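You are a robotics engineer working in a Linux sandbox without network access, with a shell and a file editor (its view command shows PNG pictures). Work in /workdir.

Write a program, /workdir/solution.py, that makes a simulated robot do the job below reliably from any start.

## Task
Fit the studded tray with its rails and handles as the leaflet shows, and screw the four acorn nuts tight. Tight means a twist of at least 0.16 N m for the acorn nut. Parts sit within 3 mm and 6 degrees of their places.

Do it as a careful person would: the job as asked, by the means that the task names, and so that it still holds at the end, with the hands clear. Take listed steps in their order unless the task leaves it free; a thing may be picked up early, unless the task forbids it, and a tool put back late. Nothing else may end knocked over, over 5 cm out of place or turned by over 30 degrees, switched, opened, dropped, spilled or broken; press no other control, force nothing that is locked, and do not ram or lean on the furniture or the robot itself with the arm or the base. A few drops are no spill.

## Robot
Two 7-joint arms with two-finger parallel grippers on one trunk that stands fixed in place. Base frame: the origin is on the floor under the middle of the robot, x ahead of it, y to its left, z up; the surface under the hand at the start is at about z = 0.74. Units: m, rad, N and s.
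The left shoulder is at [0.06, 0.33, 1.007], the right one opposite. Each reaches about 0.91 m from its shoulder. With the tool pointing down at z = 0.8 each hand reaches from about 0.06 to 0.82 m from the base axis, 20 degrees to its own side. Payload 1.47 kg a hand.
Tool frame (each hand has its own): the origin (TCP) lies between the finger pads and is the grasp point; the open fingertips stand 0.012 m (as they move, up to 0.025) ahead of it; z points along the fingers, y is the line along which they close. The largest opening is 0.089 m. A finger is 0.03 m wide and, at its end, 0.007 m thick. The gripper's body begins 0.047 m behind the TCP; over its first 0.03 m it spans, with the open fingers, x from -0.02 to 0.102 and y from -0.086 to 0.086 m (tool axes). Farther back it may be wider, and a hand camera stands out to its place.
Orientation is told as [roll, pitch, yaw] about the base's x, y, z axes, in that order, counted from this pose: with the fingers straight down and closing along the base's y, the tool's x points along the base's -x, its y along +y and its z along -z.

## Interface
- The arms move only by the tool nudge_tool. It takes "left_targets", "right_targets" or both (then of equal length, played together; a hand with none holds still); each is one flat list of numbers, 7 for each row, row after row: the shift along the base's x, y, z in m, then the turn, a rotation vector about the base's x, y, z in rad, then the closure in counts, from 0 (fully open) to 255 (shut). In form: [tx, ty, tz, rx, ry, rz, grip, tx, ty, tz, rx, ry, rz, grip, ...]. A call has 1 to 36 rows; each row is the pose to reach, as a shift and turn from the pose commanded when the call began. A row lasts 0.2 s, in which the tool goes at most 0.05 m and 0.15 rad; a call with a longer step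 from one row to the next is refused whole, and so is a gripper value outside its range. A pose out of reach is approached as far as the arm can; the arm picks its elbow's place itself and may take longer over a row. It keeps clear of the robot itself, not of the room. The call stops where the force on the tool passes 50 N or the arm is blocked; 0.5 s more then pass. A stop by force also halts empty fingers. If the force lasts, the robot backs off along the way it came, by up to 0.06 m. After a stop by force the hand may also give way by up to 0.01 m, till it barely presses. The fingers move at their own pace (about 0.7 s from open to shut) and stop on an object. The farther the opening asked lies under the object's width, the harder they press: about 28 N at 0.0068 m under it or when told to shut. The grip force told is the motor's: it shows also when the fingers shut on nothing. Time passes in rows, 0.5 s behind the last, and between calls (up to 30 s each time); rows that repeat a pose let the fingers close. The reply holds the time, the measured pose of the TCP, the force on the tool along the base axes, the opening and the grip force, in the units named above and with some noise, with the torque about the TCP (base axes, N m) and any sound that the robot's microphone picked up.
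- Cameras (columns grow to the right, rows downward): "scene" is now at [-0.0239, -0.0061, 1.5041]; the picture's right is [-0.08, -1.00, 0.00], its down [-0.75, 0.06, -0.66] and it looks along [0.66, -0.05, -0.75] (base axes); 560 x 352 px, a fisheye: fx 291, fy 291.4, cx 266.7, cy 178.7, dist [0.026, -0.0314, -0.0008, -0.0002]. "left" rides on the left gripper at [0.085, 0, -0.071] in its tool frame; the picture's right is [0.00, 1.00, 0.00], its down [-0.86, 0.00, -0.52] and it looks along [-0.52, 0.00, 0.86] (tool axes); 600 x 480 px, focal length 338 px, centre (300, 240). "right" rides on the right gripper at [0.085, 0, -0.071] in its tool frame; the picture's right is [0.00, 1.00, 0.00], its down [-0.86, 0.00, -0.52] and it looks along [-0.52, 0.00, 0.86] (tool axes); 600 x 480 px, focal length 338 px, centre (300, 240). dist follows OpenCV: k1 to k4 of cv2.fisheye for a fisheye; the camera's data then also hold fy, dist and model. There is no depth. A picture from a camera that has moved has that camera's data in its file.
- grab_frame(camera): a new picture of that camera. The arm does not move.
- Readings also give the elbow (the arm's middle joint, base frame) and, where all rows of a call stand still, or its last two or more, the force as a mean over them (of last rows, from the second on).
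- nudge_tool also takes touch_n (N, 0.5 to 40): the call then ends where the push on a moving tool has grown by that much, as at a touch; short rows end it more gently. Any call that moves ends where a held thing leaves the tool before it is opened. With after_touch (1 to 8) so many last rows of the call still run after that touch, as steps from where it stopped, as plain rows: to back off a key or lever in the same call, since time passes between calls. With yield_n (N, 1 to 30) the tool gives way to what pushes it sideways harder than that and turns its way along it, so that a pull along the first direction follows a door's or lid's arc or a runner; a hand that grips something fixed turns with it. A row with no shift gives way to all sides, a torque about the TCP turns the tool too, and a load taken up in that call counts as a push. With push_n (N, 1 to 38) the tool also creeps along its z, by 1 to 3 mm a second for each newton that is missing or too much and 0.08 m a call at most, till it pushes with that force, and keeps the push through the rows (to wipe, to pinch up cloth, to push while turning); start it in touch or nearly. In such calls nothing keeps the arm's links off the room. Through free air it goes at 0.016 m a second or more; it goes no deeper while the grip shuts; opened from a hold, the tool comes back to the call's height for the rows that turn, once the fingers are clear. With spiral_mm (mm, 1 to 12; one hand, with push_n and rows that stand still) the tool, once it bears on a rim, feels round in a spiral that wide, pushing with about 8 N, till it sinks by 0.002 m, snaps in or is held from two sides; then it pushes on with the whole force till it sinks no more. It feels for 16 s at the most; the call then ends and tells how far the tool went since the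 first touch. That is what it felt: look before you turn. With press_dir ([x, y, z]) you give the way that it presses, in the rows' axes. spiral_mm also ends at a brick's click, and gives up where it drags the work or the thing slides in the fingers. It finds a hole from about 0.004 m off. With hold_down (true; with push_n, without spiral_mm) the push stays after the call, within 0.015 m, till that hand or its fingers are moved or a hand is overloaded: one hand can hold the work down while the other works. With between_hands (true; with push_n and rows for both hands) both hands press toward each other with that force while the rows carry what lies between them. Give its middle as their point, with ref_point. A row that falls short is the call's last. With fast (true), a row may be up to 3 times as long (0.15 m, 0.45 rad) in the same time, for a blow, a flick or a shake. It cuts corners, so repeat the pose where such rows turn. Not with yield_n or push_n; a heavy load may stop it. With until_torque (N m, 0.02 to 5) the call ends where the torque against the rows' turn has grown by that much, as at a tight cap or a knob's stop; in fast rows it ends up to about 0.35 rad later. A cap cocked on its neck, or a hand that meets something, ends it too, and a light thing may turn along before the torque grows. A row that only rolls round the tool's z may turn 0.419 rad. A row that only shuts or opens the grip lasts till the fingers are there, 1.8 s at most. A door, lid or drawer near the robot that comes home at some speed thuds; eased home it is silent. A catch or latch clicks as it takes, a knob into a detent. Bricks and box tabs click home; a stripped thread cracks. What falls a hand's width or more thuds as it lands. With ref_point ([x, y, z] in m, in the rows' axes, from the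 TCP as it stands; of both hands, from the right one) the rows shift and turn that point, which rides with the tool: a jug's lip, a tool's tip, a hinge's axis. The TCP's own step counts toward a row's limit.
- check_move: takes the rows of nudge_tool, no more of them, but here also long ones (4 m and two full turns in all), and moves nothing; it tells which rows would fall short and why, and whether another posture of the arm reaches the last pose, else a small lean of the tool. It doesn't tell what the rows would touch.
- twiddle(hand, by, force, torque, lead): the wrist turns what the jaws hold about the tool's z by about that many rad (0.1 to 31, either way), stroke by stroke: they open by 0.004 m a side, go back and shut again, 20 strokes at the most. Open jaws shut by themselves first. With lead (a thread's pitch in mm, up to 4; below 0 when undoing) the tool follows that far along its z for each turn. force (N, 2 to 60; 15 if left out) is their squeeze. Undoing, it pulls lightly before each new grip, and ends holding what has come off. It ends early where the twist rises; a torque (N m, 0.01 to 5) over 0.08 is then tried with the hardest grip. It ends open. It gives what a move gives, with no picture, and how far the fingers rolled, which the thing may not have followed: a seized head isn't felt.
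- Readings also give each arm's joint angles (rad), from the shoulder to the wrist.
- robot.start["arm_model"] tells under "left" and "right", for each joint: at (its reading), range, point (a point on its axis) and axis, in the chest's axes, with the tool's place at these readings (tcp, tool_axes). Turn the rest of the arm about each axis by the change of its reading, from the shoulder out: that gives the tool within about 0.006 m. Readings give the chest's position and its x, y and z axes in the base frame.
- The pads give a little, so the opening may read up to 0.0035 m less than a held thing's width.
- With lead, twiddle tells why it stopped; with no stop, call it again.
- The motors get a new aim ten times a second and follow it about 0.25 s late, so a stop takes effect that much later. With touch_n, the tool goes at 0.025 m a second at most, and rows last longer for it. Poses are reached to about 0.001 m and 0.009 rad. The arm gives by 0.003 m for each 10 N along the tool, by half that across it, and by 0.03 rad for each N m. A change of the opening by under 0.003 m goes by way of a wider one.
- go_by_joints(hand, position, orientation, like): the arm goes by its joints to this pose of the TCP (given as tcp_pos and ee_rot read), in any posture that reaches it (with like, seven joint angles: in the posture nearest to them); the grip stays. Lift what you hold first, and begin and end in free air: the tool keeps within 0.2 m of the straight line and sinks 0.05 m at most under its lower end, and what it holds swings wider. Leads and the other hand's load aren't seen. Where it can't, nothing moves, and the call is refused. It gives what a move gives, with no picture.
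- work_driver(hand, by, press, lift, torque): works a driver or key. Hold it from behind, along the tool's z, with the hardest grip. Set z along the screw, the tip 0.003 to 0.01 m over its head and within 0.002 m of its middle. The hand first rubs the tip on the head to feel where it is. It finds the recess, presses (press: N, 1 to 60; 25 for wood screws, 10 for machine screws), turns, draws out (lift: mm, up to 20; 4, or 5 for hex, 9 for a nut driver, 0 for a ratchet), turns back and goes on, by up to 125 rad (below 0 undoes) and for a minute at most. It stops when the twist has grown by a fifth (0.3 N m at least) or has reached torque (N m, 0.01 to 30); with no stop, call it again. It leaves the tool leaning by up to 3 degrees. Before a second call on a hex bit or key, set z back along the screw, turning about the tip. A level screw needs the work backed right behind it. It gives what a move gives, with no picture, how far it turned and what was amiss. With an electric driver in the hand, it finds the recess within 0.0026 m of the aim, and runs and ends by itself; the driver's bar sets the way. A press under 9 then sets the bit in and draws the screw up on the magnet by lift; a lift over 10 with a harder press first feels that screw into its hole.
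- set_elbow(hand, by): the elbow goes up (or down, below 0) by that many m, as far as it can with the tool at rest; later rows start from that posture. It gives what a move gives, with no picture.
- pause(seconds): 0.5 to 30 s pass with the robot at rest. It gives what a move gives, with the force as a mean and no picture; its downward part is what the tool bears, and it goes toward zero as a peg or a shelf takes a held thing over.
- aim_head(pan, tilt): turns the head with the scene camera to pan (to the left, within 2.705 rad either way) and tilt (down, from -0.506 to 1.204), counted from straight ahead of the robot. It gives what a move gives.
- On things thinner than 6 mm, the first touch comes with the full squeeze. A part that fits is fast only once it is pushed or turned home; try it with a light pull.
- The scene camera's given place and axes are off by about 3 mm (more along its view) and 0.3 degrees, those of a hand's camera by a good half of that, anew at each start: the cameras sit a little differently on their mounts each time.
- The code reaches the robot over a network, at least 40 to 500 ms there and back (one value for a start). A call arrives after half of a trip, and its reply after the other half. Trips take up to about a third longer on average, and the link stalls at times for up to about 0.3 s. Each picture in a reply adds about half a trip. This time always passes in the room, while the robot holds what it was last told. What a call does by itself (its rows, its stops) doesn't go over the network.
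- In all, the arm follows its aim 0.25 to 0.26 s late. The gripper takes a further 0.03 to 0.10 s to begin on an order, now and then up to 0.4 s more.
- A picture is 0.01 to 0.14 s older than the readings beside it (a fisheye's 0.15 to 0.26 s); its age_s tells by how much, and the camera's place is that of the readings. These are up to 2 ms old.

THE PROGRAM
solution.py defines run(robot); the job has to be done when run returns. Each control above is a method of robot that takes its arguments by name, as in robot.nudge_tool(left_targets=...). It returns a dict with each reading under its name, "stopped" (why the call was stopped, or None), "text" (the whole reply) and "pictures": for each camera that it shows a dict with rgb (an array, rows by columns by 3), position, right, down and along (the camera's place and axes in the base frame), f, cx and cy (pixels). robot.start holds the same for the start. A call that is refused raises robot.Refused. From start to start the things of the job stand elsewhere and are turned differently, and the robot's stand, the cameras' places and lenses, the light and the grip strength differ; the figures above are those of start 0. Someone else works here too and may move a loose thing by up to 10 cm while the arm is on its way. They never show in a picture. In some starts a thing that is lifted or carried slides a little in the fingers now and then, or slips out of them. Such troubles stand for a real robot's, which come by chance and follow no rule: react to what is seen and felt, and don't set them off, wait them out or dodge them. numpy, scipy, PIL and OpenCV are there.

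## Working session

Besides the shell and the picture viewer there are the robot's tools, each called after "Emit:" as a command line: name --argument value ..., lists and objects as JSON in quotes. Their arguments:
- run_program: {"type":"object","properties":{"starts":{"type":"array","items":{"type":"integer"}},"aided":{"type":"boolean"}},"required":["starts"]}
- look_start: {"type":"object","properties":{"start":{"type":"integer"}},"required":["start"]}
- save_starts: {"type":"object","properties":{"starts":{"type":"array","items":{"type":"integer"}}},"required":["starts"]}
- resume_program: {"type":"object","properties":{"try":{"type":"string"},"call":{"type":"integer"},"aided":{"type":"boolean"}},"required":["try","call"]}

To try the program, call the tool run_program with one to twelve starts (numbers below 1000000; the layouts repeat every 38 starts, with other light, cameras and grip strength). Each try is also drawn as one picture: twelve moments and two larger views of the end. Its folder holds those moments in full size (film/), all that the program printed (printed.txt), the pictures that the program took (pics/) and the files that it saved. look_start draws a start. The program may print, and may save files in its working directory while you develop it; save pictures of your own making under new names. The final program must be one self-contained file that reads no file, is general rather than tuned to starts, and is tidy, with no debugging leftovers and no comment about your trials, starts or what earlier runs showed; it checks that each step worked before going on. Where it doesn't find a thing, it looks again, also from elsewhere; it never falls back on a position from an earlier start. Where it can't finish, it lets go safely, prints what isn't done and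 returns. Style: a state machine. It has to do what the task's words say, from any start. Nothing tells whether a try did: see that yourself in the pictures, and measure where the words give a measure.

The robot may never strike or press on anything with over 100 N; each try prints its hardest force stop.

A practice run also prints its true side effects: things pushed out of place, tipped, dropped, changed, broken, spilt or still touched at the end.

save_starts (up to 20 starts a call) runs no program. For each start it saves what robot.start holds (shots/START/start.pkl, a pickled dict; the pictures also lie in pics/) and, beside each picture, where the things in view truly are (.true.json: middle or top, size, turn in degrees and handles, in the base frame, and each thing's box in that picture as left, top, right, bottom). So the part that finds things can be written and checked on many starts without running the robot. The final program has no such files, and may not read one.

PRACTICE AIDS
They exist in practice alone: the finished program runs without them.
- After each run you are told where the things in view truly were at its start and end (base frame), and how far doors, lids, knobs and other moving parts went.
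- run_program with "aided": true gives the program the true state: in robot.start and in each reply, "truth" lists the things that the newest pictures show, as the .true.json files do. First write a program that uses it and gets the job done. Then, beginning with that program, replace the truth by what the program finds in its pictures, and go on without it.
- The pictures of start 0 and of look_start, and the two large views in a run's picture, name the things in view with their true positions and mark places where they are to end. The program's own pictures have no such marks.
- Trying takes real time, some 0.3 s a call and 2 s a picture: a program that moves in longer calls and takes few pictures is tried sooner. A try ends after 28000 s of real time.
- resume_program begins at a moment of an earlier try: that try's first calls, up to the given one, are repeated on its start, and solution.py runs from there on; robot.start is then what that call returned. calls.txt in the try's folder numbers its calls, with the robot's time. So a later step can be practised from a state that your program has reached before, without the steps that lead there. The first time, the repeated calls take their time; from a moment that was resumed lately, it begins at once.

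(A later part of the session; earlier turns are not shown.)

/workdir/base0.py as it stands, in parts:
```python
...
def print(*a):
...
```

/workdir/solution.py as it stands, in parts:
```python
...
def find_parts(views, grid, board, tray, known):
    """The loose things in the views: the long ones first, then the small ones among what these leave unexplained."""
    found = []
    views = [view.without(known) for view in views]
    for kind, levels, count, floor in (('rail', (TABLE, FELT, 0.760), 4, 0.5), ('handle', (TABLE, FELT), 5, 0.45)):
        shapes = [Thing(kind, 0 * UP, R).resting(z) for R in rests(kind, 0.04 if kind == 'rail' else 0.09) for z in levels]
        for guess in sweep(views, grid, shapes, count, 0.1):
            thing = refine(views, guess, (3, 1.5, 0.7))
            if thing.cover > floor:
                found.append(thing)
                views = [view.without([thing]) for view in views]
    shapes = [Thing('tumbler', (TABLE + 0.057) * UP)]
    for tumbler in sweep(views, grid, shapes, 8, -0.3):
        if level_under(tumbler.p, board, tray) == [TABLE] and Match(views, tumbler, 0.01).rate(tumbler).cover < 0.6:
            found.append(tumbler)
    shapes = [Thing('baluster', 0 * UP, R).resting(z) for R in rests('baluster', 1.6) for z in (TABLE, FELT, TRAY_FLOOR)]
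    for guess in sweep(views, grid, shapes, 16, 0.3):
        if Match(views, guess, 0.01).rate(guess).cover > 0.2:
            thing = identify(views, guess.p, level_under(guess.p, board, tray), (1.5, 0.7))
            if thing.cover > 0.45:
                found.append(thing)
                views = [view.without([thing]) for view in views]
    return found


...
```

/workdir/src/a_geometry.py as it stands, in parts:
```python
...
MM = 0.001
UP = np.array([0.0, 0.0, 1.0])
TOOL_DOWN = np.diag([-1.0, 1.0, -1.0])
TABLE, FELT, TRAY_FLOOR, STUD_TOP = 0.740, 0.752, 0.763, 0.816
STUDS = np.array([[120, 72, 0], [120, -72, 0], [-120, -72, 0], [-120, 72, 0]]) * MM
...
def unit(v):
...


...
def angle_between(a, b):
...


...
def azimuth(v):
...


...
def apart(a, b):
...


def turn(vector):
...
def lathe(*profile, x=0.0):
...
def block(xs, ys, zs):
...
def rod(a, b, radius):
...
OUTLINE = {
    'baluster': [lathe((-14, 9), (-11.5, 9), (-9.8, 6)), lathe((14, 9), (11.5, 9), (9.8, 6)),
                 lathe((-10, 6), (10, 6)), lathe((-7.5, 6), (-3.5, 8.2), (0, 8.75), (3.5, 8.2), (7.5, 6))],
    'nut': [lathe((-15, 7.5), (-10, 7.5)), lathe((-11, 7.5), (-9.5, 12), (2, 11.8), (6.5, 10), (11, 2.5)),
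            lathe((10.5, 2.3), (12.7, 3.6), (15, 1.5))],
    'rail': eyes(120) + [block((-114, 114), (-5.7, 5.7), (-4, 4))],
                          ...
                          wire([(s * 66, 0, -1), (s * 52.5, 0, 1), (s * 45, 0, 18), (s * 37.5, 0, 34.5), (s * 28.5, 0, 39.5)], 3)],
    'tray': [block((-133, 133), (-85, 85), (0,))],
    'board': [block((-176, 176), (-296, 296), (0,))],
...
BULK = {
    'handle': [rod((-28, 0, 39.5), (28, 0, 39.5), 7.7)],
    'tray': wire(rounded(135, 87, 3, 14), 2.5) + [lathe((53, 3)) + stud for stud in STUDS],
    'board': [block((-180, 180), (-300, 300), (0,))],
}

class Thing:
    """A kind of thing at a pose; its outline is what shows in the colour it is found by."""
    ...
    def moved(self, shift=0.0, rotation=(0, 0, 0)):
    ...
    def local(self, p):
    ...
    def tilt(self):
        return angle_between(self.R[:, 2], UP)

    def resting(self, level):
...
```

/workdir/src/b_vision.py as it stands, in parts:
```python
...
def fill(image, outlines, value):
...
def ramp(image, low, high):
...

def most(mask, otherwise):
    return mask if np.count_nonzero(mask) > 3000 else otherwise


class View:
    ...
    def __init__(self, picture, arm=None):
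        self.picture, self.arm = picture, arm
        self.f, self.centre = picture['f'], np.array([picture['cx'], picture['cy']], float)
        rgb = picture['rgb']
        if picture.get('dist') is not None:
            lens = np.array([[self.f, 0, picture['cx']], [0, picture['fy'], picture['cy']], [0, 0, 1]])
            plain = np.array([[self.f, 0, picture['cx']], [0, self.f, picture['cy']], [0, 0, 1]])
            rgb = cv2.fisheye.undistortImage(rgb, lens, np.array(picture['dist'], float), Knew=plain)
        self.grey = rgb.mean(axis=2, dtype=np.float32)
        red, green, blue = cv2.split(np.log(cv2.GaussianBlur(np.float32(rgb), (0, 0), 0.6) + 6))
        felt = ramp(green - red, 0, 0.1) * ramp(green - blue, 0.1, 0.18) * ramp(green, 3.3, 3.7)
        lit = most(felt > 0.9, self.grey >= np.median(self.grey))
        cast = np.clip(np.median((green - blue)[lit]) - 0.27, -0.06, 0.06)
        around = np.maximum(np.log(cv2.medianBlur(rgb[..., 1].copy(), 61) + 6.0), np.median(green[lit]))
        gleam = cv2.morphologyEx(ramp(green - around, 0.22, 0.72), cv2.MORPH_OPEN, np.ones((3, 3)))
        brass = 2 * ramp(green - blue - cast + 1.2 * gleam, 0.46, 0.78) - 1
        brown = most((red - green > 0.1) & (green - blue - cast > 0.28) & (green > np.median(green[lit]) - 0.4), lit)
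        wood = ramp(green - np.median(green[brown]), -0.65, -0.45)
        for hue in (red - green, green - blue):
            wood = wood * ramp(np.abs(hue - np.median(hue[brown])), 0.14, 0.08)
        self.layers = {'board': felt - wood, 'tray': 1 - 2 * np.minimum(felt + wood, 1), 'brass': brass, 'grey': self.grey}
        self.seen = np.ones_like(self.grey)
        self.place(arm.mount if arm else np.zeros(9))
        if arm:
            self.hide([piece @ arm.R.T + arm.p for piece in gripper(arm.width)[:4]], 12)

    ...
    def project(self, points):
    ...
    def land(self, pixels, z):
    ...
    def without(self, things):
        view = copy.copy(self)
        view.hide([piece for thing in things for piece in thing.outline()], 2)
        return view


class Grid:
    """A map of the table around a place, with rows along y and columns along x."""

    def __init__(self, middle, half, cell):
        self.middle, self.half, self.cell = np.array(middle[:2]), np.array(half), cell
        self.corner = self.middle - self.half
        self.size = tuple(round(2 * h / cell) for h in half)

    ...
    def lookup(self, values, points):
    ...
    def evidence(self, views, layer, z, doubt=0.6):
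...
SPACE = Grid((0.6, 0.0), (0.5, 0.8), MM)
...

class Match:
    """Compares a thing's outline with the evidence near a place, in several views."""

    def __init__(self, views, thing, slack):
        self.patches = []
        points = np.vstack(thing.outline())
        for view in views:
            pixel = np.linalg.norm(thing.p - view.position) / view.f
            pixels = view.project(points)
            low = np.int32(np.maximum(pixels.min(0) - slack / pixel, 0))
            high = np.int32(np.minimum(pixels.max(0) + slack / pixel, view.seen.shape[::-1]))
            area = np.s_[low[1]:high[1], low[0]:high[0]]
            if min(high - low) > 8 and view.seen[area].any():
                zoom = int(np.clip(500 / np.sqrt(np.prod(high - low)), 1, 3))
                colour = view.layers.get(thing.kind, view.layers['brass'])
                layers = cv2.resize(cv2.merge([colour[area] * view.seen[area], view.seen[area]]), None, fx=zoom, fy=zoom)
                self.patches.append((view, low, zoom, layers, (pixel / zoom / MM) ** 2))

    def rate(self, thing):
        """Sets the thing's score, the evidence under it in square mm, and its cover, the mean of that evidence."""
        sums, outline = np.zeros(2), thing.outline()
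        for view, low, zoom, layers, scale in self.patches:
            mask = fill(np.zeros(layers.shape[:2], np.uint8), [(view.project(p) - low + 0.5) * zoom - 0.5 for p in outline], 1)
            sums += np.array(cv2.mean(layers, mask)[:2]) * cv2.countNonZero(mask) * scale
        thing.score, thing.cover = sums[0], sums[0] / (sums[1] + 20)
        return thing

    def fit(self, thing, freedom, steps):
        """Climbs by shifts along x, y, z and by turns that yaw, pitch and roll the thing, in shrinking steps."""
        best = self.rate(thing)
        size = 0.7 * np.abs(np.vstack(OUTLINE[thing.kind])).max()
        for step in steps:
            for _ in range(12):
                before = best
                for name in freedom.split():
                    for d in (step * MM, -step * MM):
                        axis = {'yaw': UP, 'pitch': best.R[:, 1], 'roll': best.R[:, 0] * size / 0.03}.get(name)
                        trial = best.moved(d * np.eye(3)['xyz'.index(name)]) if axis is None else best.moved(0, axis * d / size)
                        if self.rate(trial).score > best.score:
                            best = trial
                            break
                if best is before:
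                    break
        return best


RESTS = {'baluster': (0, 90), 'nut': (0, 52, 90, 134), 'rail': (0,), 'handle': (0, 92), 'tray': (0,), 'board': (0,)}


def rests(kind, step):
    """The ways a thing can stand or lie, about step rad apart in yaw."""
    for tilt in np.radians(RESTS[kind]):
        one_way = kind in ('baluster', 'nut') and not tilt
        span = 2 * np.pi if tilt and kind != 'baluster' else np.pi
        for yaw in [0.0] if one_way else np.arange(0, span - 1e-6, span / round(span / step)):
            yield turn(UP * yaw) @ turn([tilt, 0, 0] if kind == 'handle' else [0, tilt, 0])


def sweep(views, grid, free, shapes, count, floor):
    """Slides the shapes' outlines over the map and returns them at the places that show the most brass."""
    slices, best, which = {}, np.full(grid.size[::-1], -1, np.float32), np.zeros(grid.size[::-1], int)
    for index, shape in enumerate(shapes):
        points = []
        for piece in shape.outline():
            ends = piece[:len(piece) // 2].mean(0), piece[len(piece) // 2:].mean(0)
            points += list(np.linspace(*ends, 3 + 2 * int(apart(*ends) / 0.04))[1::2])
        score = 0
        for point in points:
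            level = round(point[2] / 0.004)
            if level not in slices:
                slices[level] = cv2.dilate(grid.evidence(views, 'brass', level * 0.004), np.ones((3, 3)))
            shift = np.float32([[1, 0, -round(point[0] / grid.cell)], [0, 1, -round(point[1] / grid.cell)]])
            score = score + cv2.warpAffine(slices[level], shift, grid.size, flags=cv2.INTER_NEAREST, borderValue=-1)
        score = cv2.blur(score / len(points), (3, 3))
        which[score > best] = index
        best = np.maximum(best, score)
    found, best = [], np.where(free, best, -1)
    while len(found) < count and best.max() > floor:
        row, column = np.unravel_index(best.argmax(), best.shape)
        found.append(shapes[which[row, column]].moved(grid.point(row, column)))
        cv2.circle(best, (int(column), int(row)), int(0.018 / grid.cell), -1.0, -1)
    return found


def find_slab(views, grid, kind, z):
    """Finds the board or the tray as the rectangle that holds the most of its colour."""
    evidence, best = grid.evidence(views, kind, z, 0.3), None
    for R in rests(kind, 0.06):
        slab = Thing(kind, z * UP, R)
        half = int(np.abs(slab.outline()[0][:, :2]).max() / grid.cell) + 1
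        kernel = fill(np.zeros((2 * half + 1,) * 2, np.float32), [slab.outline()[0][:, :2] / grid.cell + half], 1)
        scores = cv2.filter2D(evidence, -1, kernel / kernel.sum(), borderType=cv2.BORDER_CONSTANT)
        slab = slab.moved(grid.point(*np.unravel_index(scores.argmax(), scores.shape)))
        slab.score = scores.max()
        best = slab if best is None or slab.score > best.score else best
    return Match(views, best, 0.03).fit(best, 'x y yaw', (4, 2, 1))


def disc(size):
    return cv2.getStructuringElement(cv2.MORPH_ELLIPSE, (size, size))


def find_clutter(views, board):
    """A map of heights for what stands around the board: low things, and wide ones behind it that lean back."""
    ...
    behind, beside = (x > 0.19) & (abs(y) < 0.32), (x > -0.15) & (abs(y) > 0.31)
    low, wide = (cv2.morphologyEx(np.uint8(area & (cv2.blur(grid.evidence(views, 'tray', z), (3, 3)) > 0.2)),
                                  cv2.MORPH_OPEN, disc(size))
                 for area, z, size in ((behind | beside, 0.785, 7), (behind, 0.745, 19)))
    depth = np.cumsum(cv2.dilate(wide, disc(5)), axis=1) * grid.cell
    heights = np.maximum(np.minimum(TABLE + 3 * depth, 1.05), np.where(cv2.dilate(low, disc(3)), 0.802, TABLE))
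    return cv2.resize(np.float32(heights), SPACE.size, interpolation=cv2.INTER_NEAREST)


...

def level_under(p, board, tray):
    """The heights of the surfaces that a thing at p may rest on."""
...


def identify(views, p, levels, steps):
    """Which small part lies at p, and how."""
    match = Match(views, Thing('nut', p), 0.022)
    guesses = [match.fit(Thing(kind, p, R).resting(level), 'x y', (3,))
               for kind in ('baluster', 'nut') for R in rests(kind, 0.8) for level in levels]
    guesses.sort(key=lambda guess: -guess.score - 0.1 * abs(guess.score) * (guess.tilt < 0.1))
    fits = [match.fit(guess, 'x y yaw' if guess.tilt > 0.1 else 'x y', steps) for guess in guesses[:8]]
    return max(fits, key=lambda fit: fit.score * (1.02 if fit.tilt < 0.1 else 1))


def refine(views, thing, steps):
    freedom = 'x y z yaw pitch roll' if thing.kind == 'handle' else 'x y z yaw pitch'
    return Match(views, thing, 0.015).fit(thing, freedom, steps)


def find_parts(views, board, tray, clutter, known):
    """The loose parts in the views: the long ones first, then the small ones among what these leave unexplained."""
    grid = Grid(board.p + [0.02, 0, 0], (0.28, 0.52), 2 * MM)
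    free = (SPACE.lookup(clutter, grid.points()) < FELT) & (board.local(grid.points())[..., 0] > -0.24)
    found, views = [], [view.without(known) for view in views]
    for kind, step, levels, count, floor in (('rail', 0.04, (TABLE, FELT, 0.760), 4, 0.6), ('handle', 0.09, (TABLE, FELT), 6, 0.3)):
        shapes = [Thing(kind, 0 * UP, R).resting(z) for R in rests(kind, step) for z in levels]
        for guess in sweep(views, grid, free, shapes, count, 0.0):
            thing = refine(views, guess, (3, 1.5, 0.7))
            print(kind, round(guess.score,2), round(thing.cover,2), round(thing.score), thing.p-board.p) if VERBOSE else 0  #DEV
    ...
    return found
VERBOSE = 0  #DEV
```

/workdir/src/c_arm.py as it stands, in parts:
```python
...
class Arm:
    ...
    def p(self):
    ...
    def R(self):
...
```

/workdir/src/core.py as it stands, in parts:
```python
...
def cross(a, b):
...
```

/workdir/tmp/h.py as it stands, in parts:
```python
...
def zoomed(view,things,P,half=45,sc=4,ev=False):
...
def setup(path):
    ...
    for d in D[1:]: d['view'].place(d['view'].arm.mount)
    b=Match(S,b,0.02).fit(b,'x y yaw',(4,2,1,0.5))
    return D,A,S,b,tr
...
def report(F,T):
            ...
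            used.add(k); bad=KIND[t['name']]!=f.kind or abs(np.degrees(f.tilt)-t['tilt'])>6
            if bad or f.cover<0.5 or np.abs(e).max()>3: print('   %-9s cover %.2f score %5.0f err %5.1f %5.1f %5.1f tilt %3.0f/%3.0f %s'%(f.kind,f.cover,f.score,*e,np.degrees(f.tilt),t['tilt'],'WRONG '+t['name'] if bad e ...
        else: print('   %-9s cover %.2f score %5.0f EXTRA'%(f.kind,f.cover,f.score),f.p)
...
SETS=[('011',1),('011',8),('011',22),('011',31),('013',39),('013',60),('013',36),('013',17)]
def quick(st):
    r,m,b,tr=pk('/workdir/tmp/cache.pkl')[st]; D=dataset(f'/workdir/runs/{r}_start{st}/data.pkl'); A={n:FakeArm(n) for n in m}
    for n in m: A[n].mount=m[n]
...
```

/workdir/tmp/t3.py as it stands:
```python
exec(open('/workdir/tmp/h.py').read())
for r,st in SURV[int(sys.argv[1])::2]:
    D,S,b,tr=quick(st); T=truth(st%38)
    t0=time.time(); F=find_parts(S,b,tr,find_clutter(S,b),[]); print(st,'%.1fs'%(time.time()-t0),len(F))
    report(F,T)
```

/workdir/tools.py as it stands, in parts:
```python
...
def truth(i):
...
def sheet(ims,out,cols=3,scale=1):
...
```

```bash
cd /workdir && python - <<'EOF'
s=open('src/b_vision.py').read()
a=s.index("class Match:"); e=s.index("RESTS = ")
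s=s[:a]+'''class Match:
    """Compares a thing's outline with the evidence near a place, in the nearest views that show it."""

    def __init__(self, views, thing, slack, count=6):
        self.patches = []
        points = np.vstack(thing.outline())
        for view in sorted(views, key=lambda view: np.linalg.norm(thing.p - view.position)):
            pixel = np.linalg.norm(thing.p - view.position) / view.f
            pixels = view.project(points)
            low = np.int32(np.maximum(pixels.min(0) - slack / pixel, 0))
            high = np.int32(np.minimum(pixels.max(0) + slack / pixel, view.seen.shape[::-1]))
            area = np.s_[low[1]:high[1], low[0]:high[0]]
            if len(self.patches) < count and min(high - low) > slack / pixel and view.seen[area].mean() > 0.15:
                zoom = int(np.clip(400 / np.sqrt(np.prod(high - low)), 1, 3))
                colour = view.layers.get(thing.kind, view.layers['brass'])
                layers = cv2.resize(cv2.merge([colour[area] * view.seen[area], view.seen[area]]), None, fx=zoom, fy=zoom)
                self.patches.append((view, low, zoom, layers, (pixel / zoom / MM) ** 2))
        self.ray = unit(sum((unit(view.position - thing.p) for view, *_ in self.patches), 0.01 * UP))

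    def rate(self, thing):
        """Sets the thing's score, the evidence under it in square mm, and its cover, the mean of that evidence."""
        sums, outline = np.zeros(2), thing.outline()
        points, cuts = np.vstack(outline), np.cumsum([len(piece) for piece in outline[:-1]], dtype=int)
        for view, low, zoom, layers, scale in self.patches:
            mask = fill(np.zeros(layers.shape[:2], np.uint8), np.split((view.project(points) - low + 0.5) * zoom - 0.5, cuts), 1)
            sums += np.array(cv2.mean(layers, mask)[:2]) * cv2.countNonZero(mask) * scale
        thing.score, thing.cover = sums[0], sums[0] / (sums[1] + 20)
        return thing

    def fit(self, thing, shifts, turns, steps):
        """Climbs by shifts along, and turns about, the given directions, in shrinking steps of so many mm."""
        best = self.rate(thing)
        points = np.vstack(thing.outline()) - thing.p
        moves = [(np.array(way), 0 * UP) for way in shifts]
        moves += [(0 * UP, axis / (0.7 * np.linalg.norm(np.cross(points, axis), axis=1).max())) for axis in turns]
        for step in steps:
            for _ in range(12):
                before = best
                for shift, rotation in moves:
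                    for d in (step * MM, -step * MM):
                        trial = self.rate(best.moved(d * shift, d * rotation))
                        if trial.score > best.score:
                            best = trial
                            break
                if best is before:
                    break
        return best


'''+s[e:]
s=s.replace("Match(views, best, 0.03).fit(best, 'x y yaw', (4, 2, 1))","Match(views, best, 0.03, len(views)).fit(best, LEVEL, [UP], (4, 2, 1))")
s=s.replace('''    depth = np.cumsum(cv2.dilate(wide, disc(5)), axis=1) * grid.cell
''','''    depth = np.cumsum(cv2.dilate(wide, disc(5)) | cv2.dilate(wide, np.ones((9, 3))), axis=1) * grid.cell
''')
a=s.index("def identify"); e=s.index("def find_parts")
s=s[:a]+'''def identify(views, p, levels, steps):
    """Which small part lies at p, and how."""
    match = Match(views, Thing('nut', p), 0.02)
    guesses = []
    for level in levels:
        middle = match.fit(Thing('nut', p).resting(level - 0.002), LEVEL, [], (4, 2)).p
        for kind in ('baluster', 'nut'):
            for tilt in RESTS[kind]:
                ways = [match.rate(Thing(kind, middle, R).resting(level)) for R in rests(kind, 0.5, [tilt])]
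                guesses += [match.fit(way, LEVEL, [], (1.5,)) for way in sorted(ways, key=lambda way: -way.score)[:3]]
    guesses.sort(key=lambda guess: -guess.score)
    fits = [match.fit(guess, LEVEL, [UP] * (guess.tilt > 0.1), steps) for guess in guesses[:6]]
    return max(fits, key=lambda fit: fit.score * (1.01 if fit.tilt < 0.1 else 1))


def refine(views, thing, steps):
    """Fits a long part in all the ways in which it may lie askew."""
    match = Match(views, thing, 0.015, 8)
    along = thing.R[:, 0]
    turns = [UP, unit(np.cross(UP, along))] + [along] * (thing.kind == 'handle')
    return match.fit(thing, [np.cross(UP, along), match.ray, along], turns, steps)


'''+s[e:]
s=s.replace('''def rests(kind, step):
    """The ways a thing can stand or lie, about step rad apart in yaw."""
    for tilt in np.radians(RESTS[kind]):''','''def rests(kind, step, tilts=None):
    """The ways a thing can stand or lie, about step rad apart in yaw."""
    for tilt in np.radians(tilts or RESTS[kind]):''')
open('src/b_vision.py','w').write(s)
s=open('src/a_geometry.py').read()
s=s.replace("TOOL_DOWN = ","LEVEL = [(1.0, 0.0, 0.0), (0.0, 1.0, 0.0)]\nTOOL_DOWN = ")
s=s.replace("        return angle_between(self.R[:, 2], UP)","        return float(angle_between(self.R[:, 2], UP))")
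open('src/a_geometry.py','w').write(s)
s=open('tmp/h.py').read()
s=s.replace("b=Match(S,b,0.02).fit(b,'x y yaw',(4,2,1,0.5))","b=Match(S,b,0.02,12).fit(b,LEVEL,[UP],(4,2,1,0.5))")
s=s.replace("if bad or f.cover<0.5 or","if bad or f.cover<0.4 or")
open('tmp/h.py','w').write(s)
EOF
export OMP_NUM_THREADS=1; (python tmp/t3.py 0 > tmp/o0 2>&1 & python tmp/t3.py 1 > tmp/o1 2>&1; wait); cat tmp/o0 tmp/o1
```

```text
8 19.9s 11
   rail      cover 0.65 score 15471 err   2.9  -0.7  -3.2 tilt   1/  0 
   rail      cover 0.66 score 16525 err   2.9  -1.4  -6.6 tilt   3/  0 
   handle    cover 0.39 score  3073 err   1.4  -1.7  -1.1 tilt  92/ 92 
   MISSED arched handle [0.498, 0.294, 0.777] 0
17 17.8s 13
   nut       cover 0.63 score  3208 EXTRA [ 0.7335 -0.2     0.7517]
23 19.3s 12
6 19.0s 12
   handle    cover 0.38 score  3327 err   0.5  -0.4  -0.7 tilt   0/  0 
   nut       cover 0.85 score  2990 err   4.5   2.5  -0.3 tilt 134/135 
36 16.0s 13
   handle    cover 0.48 score  3994 EXTRA [ 0.7793 -0.1497  0.761 ]
   nut       cover 0.81 score  2531 err  -1.5  -3.5   0.0 tilt  90/135 WRONG acorn nut
10 17.4s 12
22 17.4s 12
14 17.0s 12
12 20.0s 11
   rail      cover 0.63 score 16027 err   3.3  -0.0  -8.6 tilt   3/  0 
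   MISSED arched handle [0.485, 0.12, 0.777] 0
30 18.2s 12
   rail      cover 0.63 score 17672 err   0.9  -0.3  -3.0 tilt   0/  0 
   handle    cover 0.37 score  3545 err  -1.0  -0.9  -0.0 tilt   1/  0 
```

```bash
cd /workdir && cat > tmp/t7.py <<'EOF'
exec(open('/workdir/tmp/h.py').read())
ims=[]
for st in (12,8):
    D,S,b,tr=quick(st); T=truth(st)
    r=[t for t in T if t['name']=='side rail'][0]; r=Thing('rail',r['centre'],turn(UP*np.radians(r['yaw'])))
    h=[t for t in T if t['name']=='arched handle'][0]; h=Thing('handle',np.array(h['centre'])-0.021*UP,turn(UP*np.radians(h['yaw'])))
    for th in (r,h):
        m=Match(S,th,0.015,8); print(m.rate(th).cover,[round(Match([p[0]],th,0.015).rate(th).cover,2) for p in m.patches])
        ps=sorted(m.patches,key=lambda p:Match([p[0]],th,0.015).rate(th).cover)
        for v,*_ in ps[:2]: ims+=[zoomed(v,[],th.p,100,2),zoomed(v,[th],th.p,100,2,True)]
sheet(ims,'tmp/a.png',4,0.9)
EOF
python tmp/t7.py
```

```text
0.5538995680659746 [np.float64(0.76), np.float64(0.67), np.float64(0.8), np.float64(0.71), np.float64(0.69), np.float64(-0.69), np.float64(0.79), np.float64(0.56)]
0.27978608249596293 [np.float64(0.29), np.float64(0.51), np.float64(0.5), np.float64(0.35), np.float64(0.4), np.float64(0.35), np.float64(-0.07), np.float64(0.11)]
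0.5940588717471196 [np.float64(0.75), np.float64(0.57), np.float64(0.75), np.float64(0.48), np.float64(0.7), np.float64(-0.66), np.float64(0.7), np.float64(0.4)]
0.19756922009861405 [np.float64(0.38), np.float64(0.36), np.float64(0.37), np.float64(0.48), np.float64(0.45), np.float64(-0.34), np.float64(0.42), np.float64(-0.38)]
```

View /workdir/tmp/a.png

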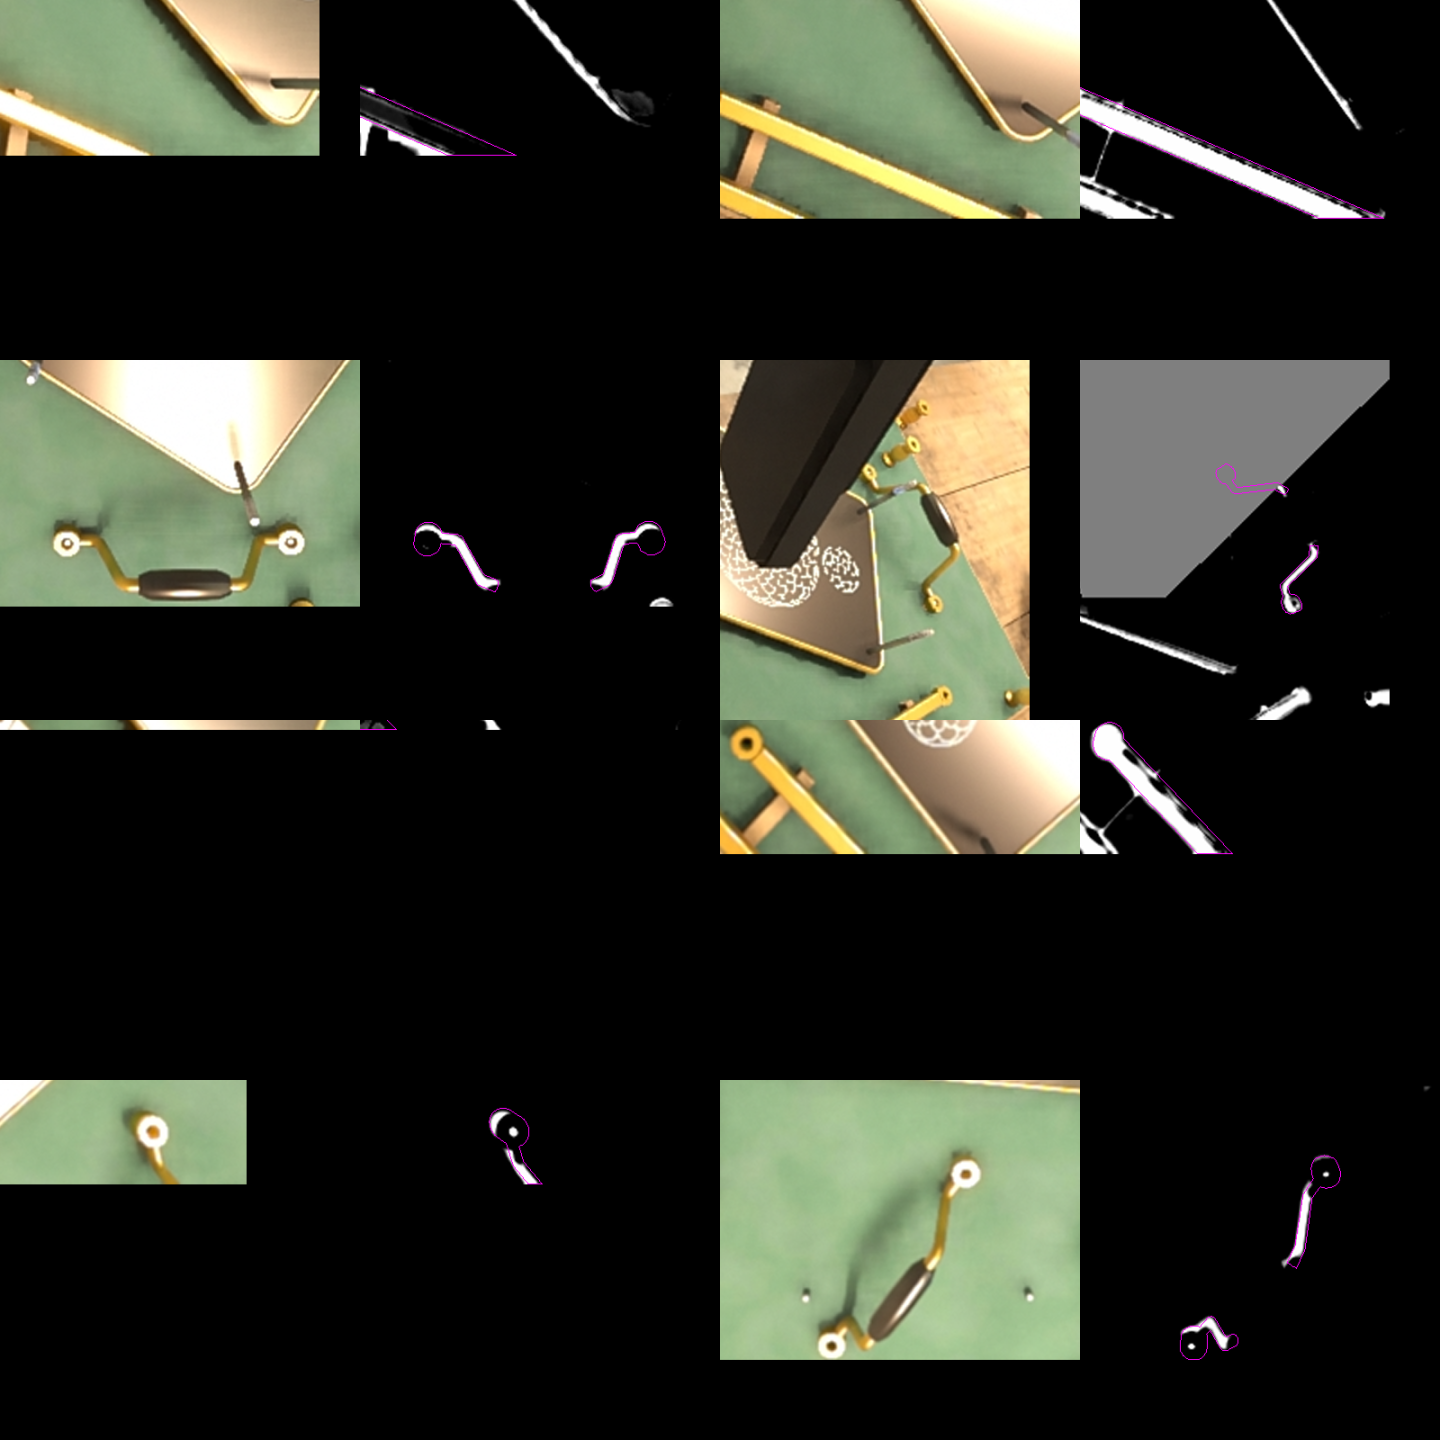

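```bash
cd /workdir && python - <<'EOF'
s=open('src/b_vision.py').read()
s=s.replace('''        gleam = cv2.morphologyEx(ramp(green - around, 0.22, 0.72), cv2.MORPH_OPEN, np.ones((3, 3)))
        brass = 2 * ramp(green - blue - cast + 1.2 * gleam, 0.46, 0.78) - 1
''','''        spare = np.clip(np.log(255) - around, 0.25, 0.72)
        gleam = cv2.morphologyEx(ramp((green - around) / spare, 0.35, 1), cv2.MORPH_OPEN, np.ones((3, 3)))
        brass = cv2.morphologyEx(2 * ramp(green - blue - cast + 1.2 * gleam, 0.46, 0.78) - 1, cv2.MORPH_CLOSE, disc(3))
''')
d=s[s.index("def disc("):s.index("def find_clutter")]
s=s.replace(d,'').replace("def most(",d+"def most(")
s=s.replace("cv2.dilate(wide, disc(5)) | cv2.dilate(wide, np.ones((9, 3)))","cv2.dilate(wide, disc(5))")
s=s.replace("free = (SPACE.lookup(clutter, grid.points()) < FELT) & (board.local(grid.points())[..., 0] > -0.24)",
"""heights = SPACE.lookup(clutter, grid.points())
    free = (heights < FELT) & (cv2.dilate(heights, disc(41)) < 0.85) & (board.local(grid.points())[..., 0] > -0.24)""")
s=s.replace("(TABLE, FELT), 6, 0.3)","(TABLE, FELT), 6, 0.25)").replace("0.760), 4, 0.6)","0.760), 4, 0.5)")
open('src/b_vision.py','w').write(s)
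EOF
export OMP_NUM_THREADS=1; (python tmp/t3.py 0 > tmp/o0 2>&1 & python tmp/t3.py 1 > tmp/o1 2>&1; wait); cat tmp/o0 tmp/o1
```

```text
8 16.6s 13
   rail      cover 0.74 score 18961 err   2.0  -1.4  -3.2 tilt   2/  0 
   handle    cover 0.47 score  3166 EXTRA [ 0.7358 -0.1018  0.7458]
   handle    cover 0.35 score  3907 EXTRA [ 0.7258 -0.0027  0.7586]
   MISSED acorn nut [0.692, -0.061, 0.767] 0
17 17.2s 12
23 15.1s 13
   handle    cover 0.27 score  1636 EXTRA [ 0.6385 -0.2272  0.7657]
6 14.4s 14
   rail      cover 0.78 score 17581 err   2.3  -0.2  -3.3 tilt   1/  0 
   handle    cover 0.26 score  1978 EXTRA [ 0.8051 -0.0484  0.7434]
   handle    cover 0.56 score  2420 EXTRA [ 0.8135 -0.0232  0.731 ]
   nut       cover 0.88 score  3102 err   4.5   2.5  -0.3 tilt 134/135 
36 15.7s 14
   handle    cover 0.56 score  4565 EXTRA [ 0.7788 -0.1484  0.7603]
   handle    cover 0.36 score  2378 EXTRA [ 0.7863 -0.0914  0.7551]
   nut       cover 0.82 score  2593 err   0.0  -3.5   0.0 tilt  90/135 WRONG acorn nut
10 16.2s 14
   handle    cover 0.37 score  2714 EXTRA [ 0.7884 -0.196   0.7439]
   handle    cover 0.27 score   961 EXTRA [ 0.7853 -0.182   0.7521]
22 16.8s 12
   rail      cover 0.81 score 15294 err   1.9   0.5  -3.7 tilt   2/  0 
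14 14.3s 11
   handle    cover 0.27 score  2429 EXTRA [ 0.5303 -0.3626  0.7526]
   MISSED acorn nut [0.577, -0.314, 0.767] 0
   MISSED acorn nut [0.49, -0.405, 0.752] 134
12 12.9s 13
   handle    cover 0.38 score  4177 EXTRA [ 0.7313 -0.1959  0.7531]
   nut       cover 0.63 score  3873 EXTRA [ 0.793  -0.2655  0.7553]
   MISSED acorn nut [0.68, -0.243, 0.767] 0
30 17.3s 13
   baluster  cover 0.30 score   555 EXTRA [ 0.8865 -0.1035  0.749 ]
```

```bash
cd /workdir && python - <<'EOF'
s=open('src/a_geometry.py').read()
s=s.replace("""    'tray': [block((-133""","""    'barrel': [rod((-28, 0, 39.5), (28, 0, 39.5), 7.7)],
    'tray': [block((-133""")
s=s.replace("'handle': [rod((-28, 0, 39.5), (28, 0, 39.5), 7.7)],\n    'tray': wire","'handle': OUTLINE['barrel'],\n    'tray': wire")
s=s.replace("""    'board': [block((-180, 180), (-300, 300), (0,))],
""","""    'board': [block((-180, 180), (-300, 300), (0,))] + [block((100, 180), (s * 79, s * 91), (8,)) for s in (1, -1)]
             + [lathe((9, 2.5)) + np.array([x, y, 0]) * MM for x in (-102, 42) for y in (-190, 190)],
""")
s=s.replace("TABLE, FELT, TRAY_FLOOR, STUD_TOP = 0.740, 0.752, 0.763, 0.816","TABLE, FELT, RACK, TRAY_FLOOR, STUD_TOP = 0.740, 0.752, 0.760, 0.763, 0.816")
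open('src/a_geometry.py','w').write(s)
s=open('src/b_vision.py').read()
s=s.replace("""self.layers = {'board': felt - wood, 'tray': 1 - 2 * np.minimum(felt + wood, 1), 'brass': brass, 'grey': self.grey}""",
"""self.layers = {'felt': felt - wood, 'other': 1 - 2 * np.minimum(felt + wood, 1), 'brass': brass, 'grey': self.grey}""")
s=s.replace("colour = view.layers.get(thing.kind, view.layers['brass'])","colour = view.layers[COLOURS.get(thing.kind, 'brass')]")
s=s.replace("class Match:","COLOURS = {'board': 'felt', 'tray': 'other', 'barrel': 'other'}\n\n\nclass Match:")
s=s.replace("grid.evidence(views, kind, z, 0.3)","grid.evidence(views, COLOURS[kind], z, 0.3)").replace("grid.evidence(views, 'tray', z)","grid.evidence(views, 'other', z)")
a=s.index("def level_under"); e=s.index("def identify")
s=s[:a]+'''def levels_under(thing, board, tray):
    """The heights of the surfaces that a thing may rest on."""
    x, y, _ = board.local(thing.p)
    off_board = max(abs(x) - 0.18, abs(y) - 0.3)
    if np.all(np.abs(tray.local(thing.p)[:2]) < [0.135, 0.087]):
        return [TRAY_FLOOR]
    if thing.kind == 'rail' and 0.1 < x < 0.18 and abs(y) < 0.04:
        return [RACK]
    return [FELT] * bool(off_board < 0.005) + [TABLE] * bool(off_board > -0.005)


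'''+s[e:]
a=s.index("def refine"); e=s.index("VERBOSE = 0")
s=s[:a]+'''def refine(views, thing, levels, steps):
    """Fits a long part as resting level, or askew if that fits clearly better."""
    match = Match(views, thing, 0.015, 8)
    along = unit(thing.R[:, 0] * [1, 1, 0])
    across = np.cross(UP, along)
    askew = match.fit(thing, [across, match.ray, along], [UP, across] + [along] * (thing.kind == 'handle'), steps)
    roll = np.arctan2(-askew.R[:, 2] @ across, askew.R[2, 2])
    R = turn(UP * azimuth(askew.R[:, 0])) @ turn([np.sign(roll) * np.radians(RESTS['handle'][int(abs(roll) > 0.8)]), 0, 0])
    fits = [match.fit(Thing(thing.kind, askew.p, R).resting(z), [across, along], [UP], steps) for z in levels]
    level = max(fits, key=lambda fit: fit.score)
    return askew if askew.cover > level.cover + (0.12 if thing.kind == 'rail' else 0.05) else level


def plausible(thing, views):
    if thing.kind != 'handle':
        return thing.cover > (0.5 if thing.kind == 'rail' else 0.2)
    barrel = Thing('barrel', thing.p, thing.R)
    return thing.cover > 0.2 and Match(views, barrel, 0.01).rate(barrel).cover > 0.45


def find_parts(views, board, tray, clutter, known):
    """The loose parts in the views: the long ones first, then the small ones among what these leave unexplained."""
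    grid = Grid(board.p + [0.02, 0, 0], (0.28, 0.52), 2 * MM)
    free = (SPACE.lookup(clutter, grid.points()) < FELT) & (board.local(grid.points())[..., 0] > -0.24)
    behind = cv2.dilate(np.uint8(clutter > 0.83), np.ones((15, 61)))
    found, views = [], [view.without(known).blanked(behind) for view in views]
    for kind, step, levels, count in (('rail', 0.04, (TABLE, FELT, RACK), 4), ('handle', 0.09, (TABLE, FELT, TRAY_FLOOR), 6),
                                      ('baluster', 1.6, (TABLE, FELT, TRAY_FLOOR), 20)):
        shapes = [Thing(kind, 0 * UP, R).resting(z) for R in rests(kind, step) for z in levels]
        for guess in sweep(views, grid, free, shapes, count):
            if Match(views, guess, 0.01).rate(guess).cover > -0.3:
                thing = recognise(views, guess, levels_under(guess, board, tray), (1.5,) if kind == 'baluster' else (3, 1.5, 0.7))
                print(thing.kind, round(guess.cover,2), round(thing.cover,2), round(thing.score), thing.p-board.p, plausible(thing, views)) if VERBOSE else 0  #DEV
                if plausible(thing, views):
                    found.append(thing)
                    views = [view.without([thing]) for view in views]
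    return found
'''+s[e:]
s=s.replace("def plausible","""def recognise(views, guess, levels, steps):
    return (identify if guess.kind in SMALL else refine)(views, guess, levels, steps)


def plausible""")
s=s.replace('''def identify(views, p, levels, steps):
    """Which small part lies at p, and how."""
    match = Match(views, Thing('nut', p), 0.02)''','''def identify(views, near, levels, steps):
    """Which small part lies at the place of a guess, and how."""
    match = Match(views, Thing('nut', near.p), 0.02)''').replace("match.fit(Thing('nut', p).resting","match.fit(Thing('nut', near.p).resting")
s=s.replace("RESTS = {","SMALL = ('baluster', 'nut')\nRESTS = {").replace("kind in ('baluster', 'nut')","kind in SMALL")
s=s.replace("shapes, count, floor):","shapes, count):").replace("best.max() > floor","best.max() > 0")
s=s.replace('''        return view


class Grid''','''        return view

    def blanked(self, area):
        """This view with no brass where it shows an area of the table, which is given as a map."""
        view, pixels = copy.copy(self), np.dstack(np.indices(self.seen.shape)[::-1])
        view.layers = dict(self.layers, brass=np.where(SPACE.lookup(area, self.land(pixels, TABLE)), -1, self.layers['brass']))
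        return view


class Grid''')
open('src/b_vision.py','w').write(s)
EOF
export OMP_NUM_THREADS=1; (python tmp/t3.py 0 > tmp/o0 2>&1 & python tmp/t3.py 1 > tmp/o1 2>&1; wait); cat tmp/o0 tmp/o1
```

```text
8 18.7s 12
17 17.6s 12
23 17.7s 13
   nut       cover 0.28 score    34 EXTRA [0.773  0.3005 0.7517]
6 19.7s 12
   nut       cover 0.88 score  3102 err   4.5   2.5  -0.3 tilt 134/135 
36 20.2s 12
   nut       cover 0.82 score  2593 err   0.0  -3.5   0.0 tilt  90/135 WRONG acorn nut
10 21.9s 12
22 18.6s 12
14 18.3s 12
12 18.8s 12
30 22.1s 11
   MISSED arched handle [0.45, -0.125, 0.777] 0
```

```bash
cd /workdir && sed -i 's/sums\[0\] \/ (sums\[1\] + 20)/sums[0] \/ (sums[1] + 100)/' src/b_vision.py && cat > tmp/t7.py <<'EOF'
exec(open('/workdir/tmp/h.py').read())
VERBOSE=1
st=30; D,S,b,tr=quick(st); T=truth(st)
F=find_parts(S,b,tr,find_clutter(S,b),[])
for h in [t for t in T if t['name']=='arched handle']:
    h=Thing('handle',np.array(h['centre'])-0.021*UP,turn(UP*np.radians(h['yaw']))); ba=Thing('barrel',h.p,h.R)
    print(h.p-b.p,Match(S,h,0.01).rate(h).cover,Match(S,ba,0.01).rate(ba).cover)
m=Match(S,h,0.015,8); ims=[]
for v,*_ in m.patches[:4]: ims+=[zoomed(v,[],h.p,90,2),zoomed(v,[h],h.p,90,2,True)]
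sheet(ims,'tmp/a.png',4,0.8)
EOF
python tmp/t7.py | head -20
```

```text
rail 0.62 0.72 20683 [ 0.1188 -0.0002  0.012 ] True
rail 0.44 0.66 16082 [ 0.1627 -0.0001  0.012 ] True
handle 0.37 0.51 5393 [-0.1637  0.0053  0.004 ] True
handle 0.21 0.44 4285 [-0.1147 -0.2059  0.004 ] False
handle -0.11 0.09 919 [ 0.1322 -0.2265  0.0054] False
handle -0.25 -0.07 -647 [-0.1637  0.2117 -0.008 ] False
handle -0.23 -0.03 -257 [-0.1076 -0.2477  0.004 ] False
baluster 0.56 0.77 2670 [0.0965 0.2425 0.014 ] True
baluster 0.53 0.68 1960 [-0.1325  0.182   0.014 ] True
nut 0.43 0.74 2775 [ 0.106 -0.164  0.015] True
baluster 0.65 0.66 3121 [-0.199  0.224 -0.003] True
baluster 0.58 0.68 2974 [-0.2085  0.2625  0.002 ] True
nut 0.56 0.8 3412 [-0.0455 -0.354  -0.0003] True
nut 0.33 0.74 3329 [ 0.1505 -0.2785  0.015 ] True
nut 0.36 0.68 2238 [-0.1625 -0.2765  0.015 ] True
baluster 0.02 0.03 96 [-0.0505 -0.2145  0.009 ] False
baluster -0.09 0.01 53 [-0.177 -0.199  0.009] False
[-0.163  0.006  0.004] 0.568222941657877 0.6726157377944502
[-0.114 -0.205  0.004] 0.3703400287490307 0.448576212370522
```

```bash
cd /workdir && sed -i 's/rate(barrel).cover > 0.45/rate(barrel).cover > 0.1/' src/b_vision.py && cat > tmp/t4.py <<'EOF'
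exec(open('/workdir/tmp/h.py').read())
ims=[]
for r,st in SETS[4:]+SETS[3:4]+SETS[:1]:
    D,A,S,b,tr=setup(f'runs/{r}_start{st}/data.pkl'); T=truth(st%38)
    for tag in dict.fromkeys(d['tag'] for d in D if '[' in d['tag'] and 'handle' not in d['tag']):
        V=[d['view'] for d in D if d['tag']==tag]; c=np.array(eval(tag[tag.index('['):]))
        t=[t for t in T if apart(t['centre'],c)<0.003][0]
        if t['tilt']<5: continue
        g=Thing('nut',c+[0.002,-0.002,0])
        t0=time.time(); f=identify(V,g,levels_under(g,b,tr),(1.5,0.7,0.3)); 
        print(st,tag,len(V),f.kind,'tilt %.0f/%.0f'%(np.degrees(f.tilt),t['tilt']),'az %.0f yaw %.0f'%(np.degrees(azimuth(f.R[:,2])),t['yaw']),'cover %.2f'%f.cover,np.round((f.p-c)*1000,1),'%.1fs'%(time.time()-t0))
        if t['tilt']!=90: ims+=[zoomed(v,[f],c,36,4,e) for v in V[:3] for e in (False,True)]
sheet(ims,'tmp/a.png',6,0.8)
EOF
python tmp/t4.py
```

```text
39 brass baluster[0.362, 0.261, 0.749] 3 baluster tilt 90/90 az -1 yaw -91 cover 0.77 [ 1.  -0.4  0. ] 0.8s
39 acorn nut[0.566, -0.254, 0.752] 3 nut tilt 134/134 az -87 yaw -172 cover 0.87 [ 0.8  0.5 -0.3] 0.7s
39 acorn nut[0.659, -0.254, 0.752] 3 nut tilt 134/134 az -79 yaw -148 cover 0.85 [ 1.5  0.5 -0.3] 0.8s
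60 brass baluster[0.459, 0.048, 0.749] 3 baluster tilt 90/90 az -1 yaw -91 cover 0.87 [-0.6  0.4  0. ] 0.8s
60 brass baluster[0.46, 0.093, 0.749] 3 baluster tilt 90/90 az 0 yaw -90 cover 0.86 [-0.7  0.7  0. ] 0.9s
60 acorn nut[0.46, -0.217, 0.752] 3 nut tilt 90/90 az -179 yaw 90 cover 0.84 [-0.2  0.4  0. ] 0.8s
36 acorn nut[0.408, -0.287, 0.752] 3 nut tilt 90/90 az 160 yaw 71 cover 0.87 [0.5 1.2 0. ] 0.9s
36 acorn nut[0.641, -0.38, 0.752] 3 nut tilt 0/135 az 0 yaw 95 cover 0.26 [-1.6 -1.6  3. ] 0.8s
17 brass baluster[0.268, 0.066, 0.749] 3 baluster tilt 90/90 az 2 yaw -88 cover 0.81 [0.6 0.3 0. ] 0.9s
17 brass baluster[0.325, 0.301, 0.749] 3 baluster tilt 90/90 az 89 yaw -2 cover 0.86 [ 1.3 -0.3  0. ] 0.9s
17 acorn nut[0.251, -0.041, 0.752] 3 nut tilt 134/134 az -45 yaw -136 cover 0.81 [ 5.8 -1.7 -0.3] 0.8s
```

View /workdir/tmp/a.png

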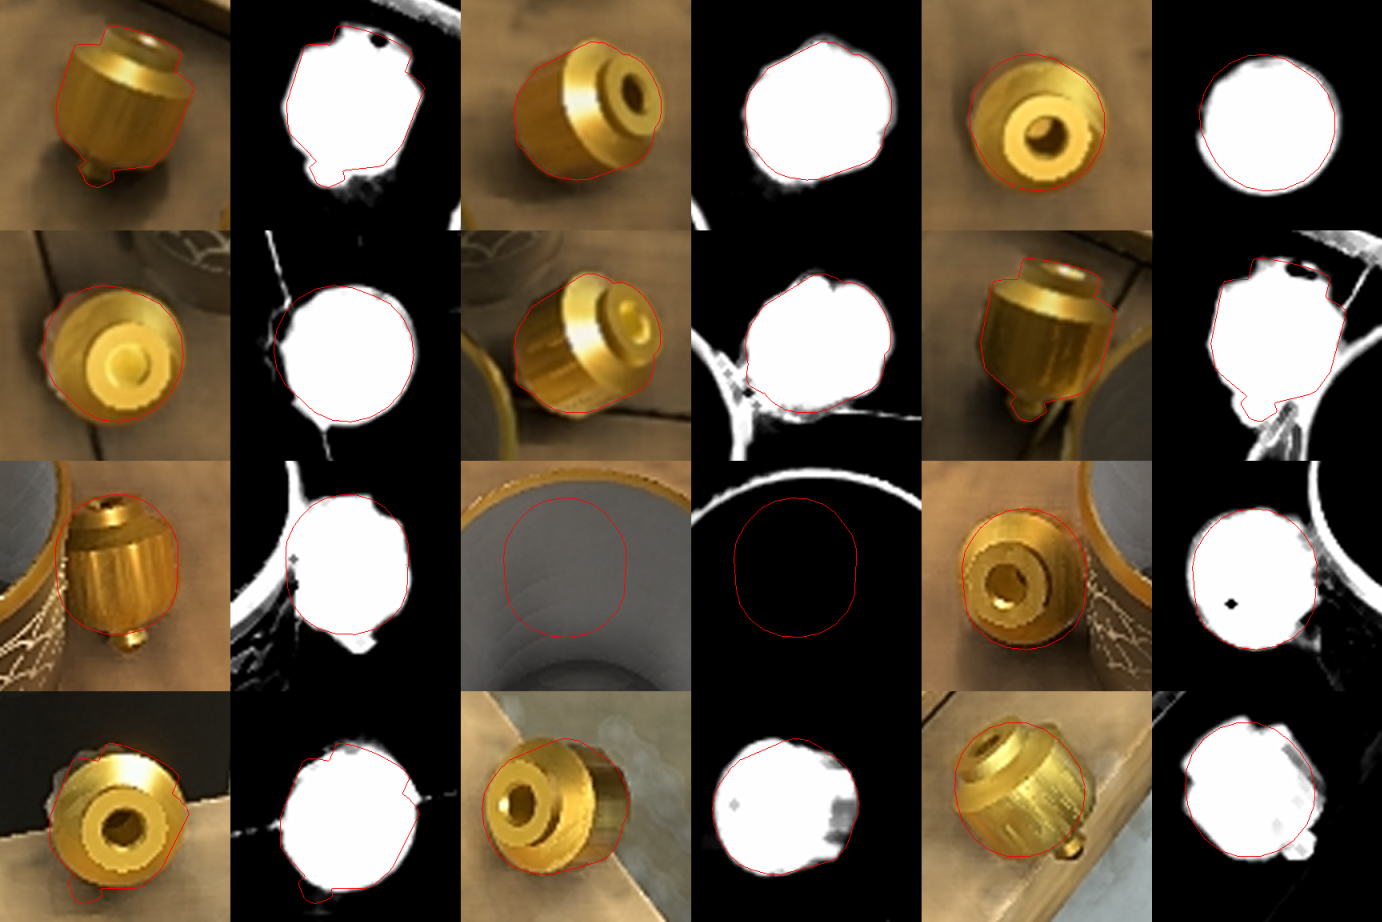

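```bash
cd /workdir && cat > tmp/t5.py <<'EOF'
exec(open('/workdir/tmp/h.py').read())
for r,st in (SETS[4],SETS[7],SETS[6]):
    D,A,S,b,tr=setup(f'runs/{r}_start{st}/data.pkl'); T=truth(st%38)
    for tag in dict.fromkeys(d['tag'] for d in D if '[' in d['tag'] and 'nut' in d['tag']):
        V=[d['view'] for d in D if d['tag']==tag]; c=np.array(eval(tag[tag.index('['):]))
        t=[t for t in T if apart(t['centre'],c)<0.003][0]
        if t['tilt']<100: continue
        if st==36: V=[V[0],V[2]]
        m=Match(V,Thing('nut',c),0.02); print(st,t['yaw'],[np.round(np.degrees([azimuth(v.position-c),angle_between(unit(v.position-c),UP)])) for v in V])
        for tilt in (0,52,90,134):
            print('  ',tilt,[int(m.fit(Thing('nut',c,R).resting(TABLE),LEVEL,[],(2,1,0.5)).score) for R in rests('nut',0.39,[tilt])])
EOF
python tmp/t5.py
```

```text
39 -172.0 [array([-60.,  32.]), array([ 8., 32.]), array([77., 32.])]
   0 [1481]
   52 [1407, 1416, 1437, 1443, 1442, 1433, 1422, 1387, 1353, 1340, 1339, 1360, 1380, 1402, 1419, 1420]
   90 [1395, 1386, 1386, 1409, 1432, 1460, 1454, 1447, 1414, 1390, 1400, 1415, 1442, 1468, 1458, 1419]
   134 [1373, 1356, 1362, 1373, 1406, 1432, 1422, 1421, 1414, 1416, 1429, 1477, 1534, 1501, 1459, 1432]
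39 -148.0 [array([75., 32.]), array([ 7., 31.]), array([-61.,  32.])]
   0 [1453]
   52 [1376, 1372, 1393, 1408, 1400, 1389, 1387, 1347, 1333, 1320, 1319, 1329, 1350, 1378, 1397, 1399]
   90 [1374, 1376, 1359, 1383, 1405, 1425, 1428, 1428, 1382, 1357, 1369, 1386, 1408, 1459, 1459, 1394]
   134 [1354, 1338, 1346, 1342, 1370, 1404, 1404, 1390, 1371, 1372, 1387, 1420, 1493, 1481, 1442, 1414]
17 -136.0 [array([-13.,  32.]), array([56., 32.]), array([124.,  31.])]
   0 [1393]
   52 [1388, 1380, 1371, 1378, 1378, 1402, 1420, 1385, 1336, 1306, 1276, 1270, 1292, 1331, 1369, 1389]
   90 [1354, 1310, 1283, 1275, 1305, 1333, 1370, 1403, 1359, 1319, 1302, 1282, 1289, 1331, 1389, 1386]
   134 [1363, 1320, 1301, 1291, 1302, 1337, 1359, 1412, 1455, 1425, 1399, 1384, 1386, 1398, 1430, 1409]
36 95.0 [array([66., 31.]), array([-73.,  31.])]
   0 [977]
   52 [937, 946, 936, 922, 929, 927, 913, 896, 881, 892, 912, 910, 928, 962, 938, 928]
   90 [899, 892, 922, 974, 954, 936, 922, 884, 887, 888, 907, 937, 956, 944, 917, 920]
   134 [901, 909, 918, 969, 975, 939, 932, 932, 931, 932, 931, 933, 932, 922, 916, 907]
```

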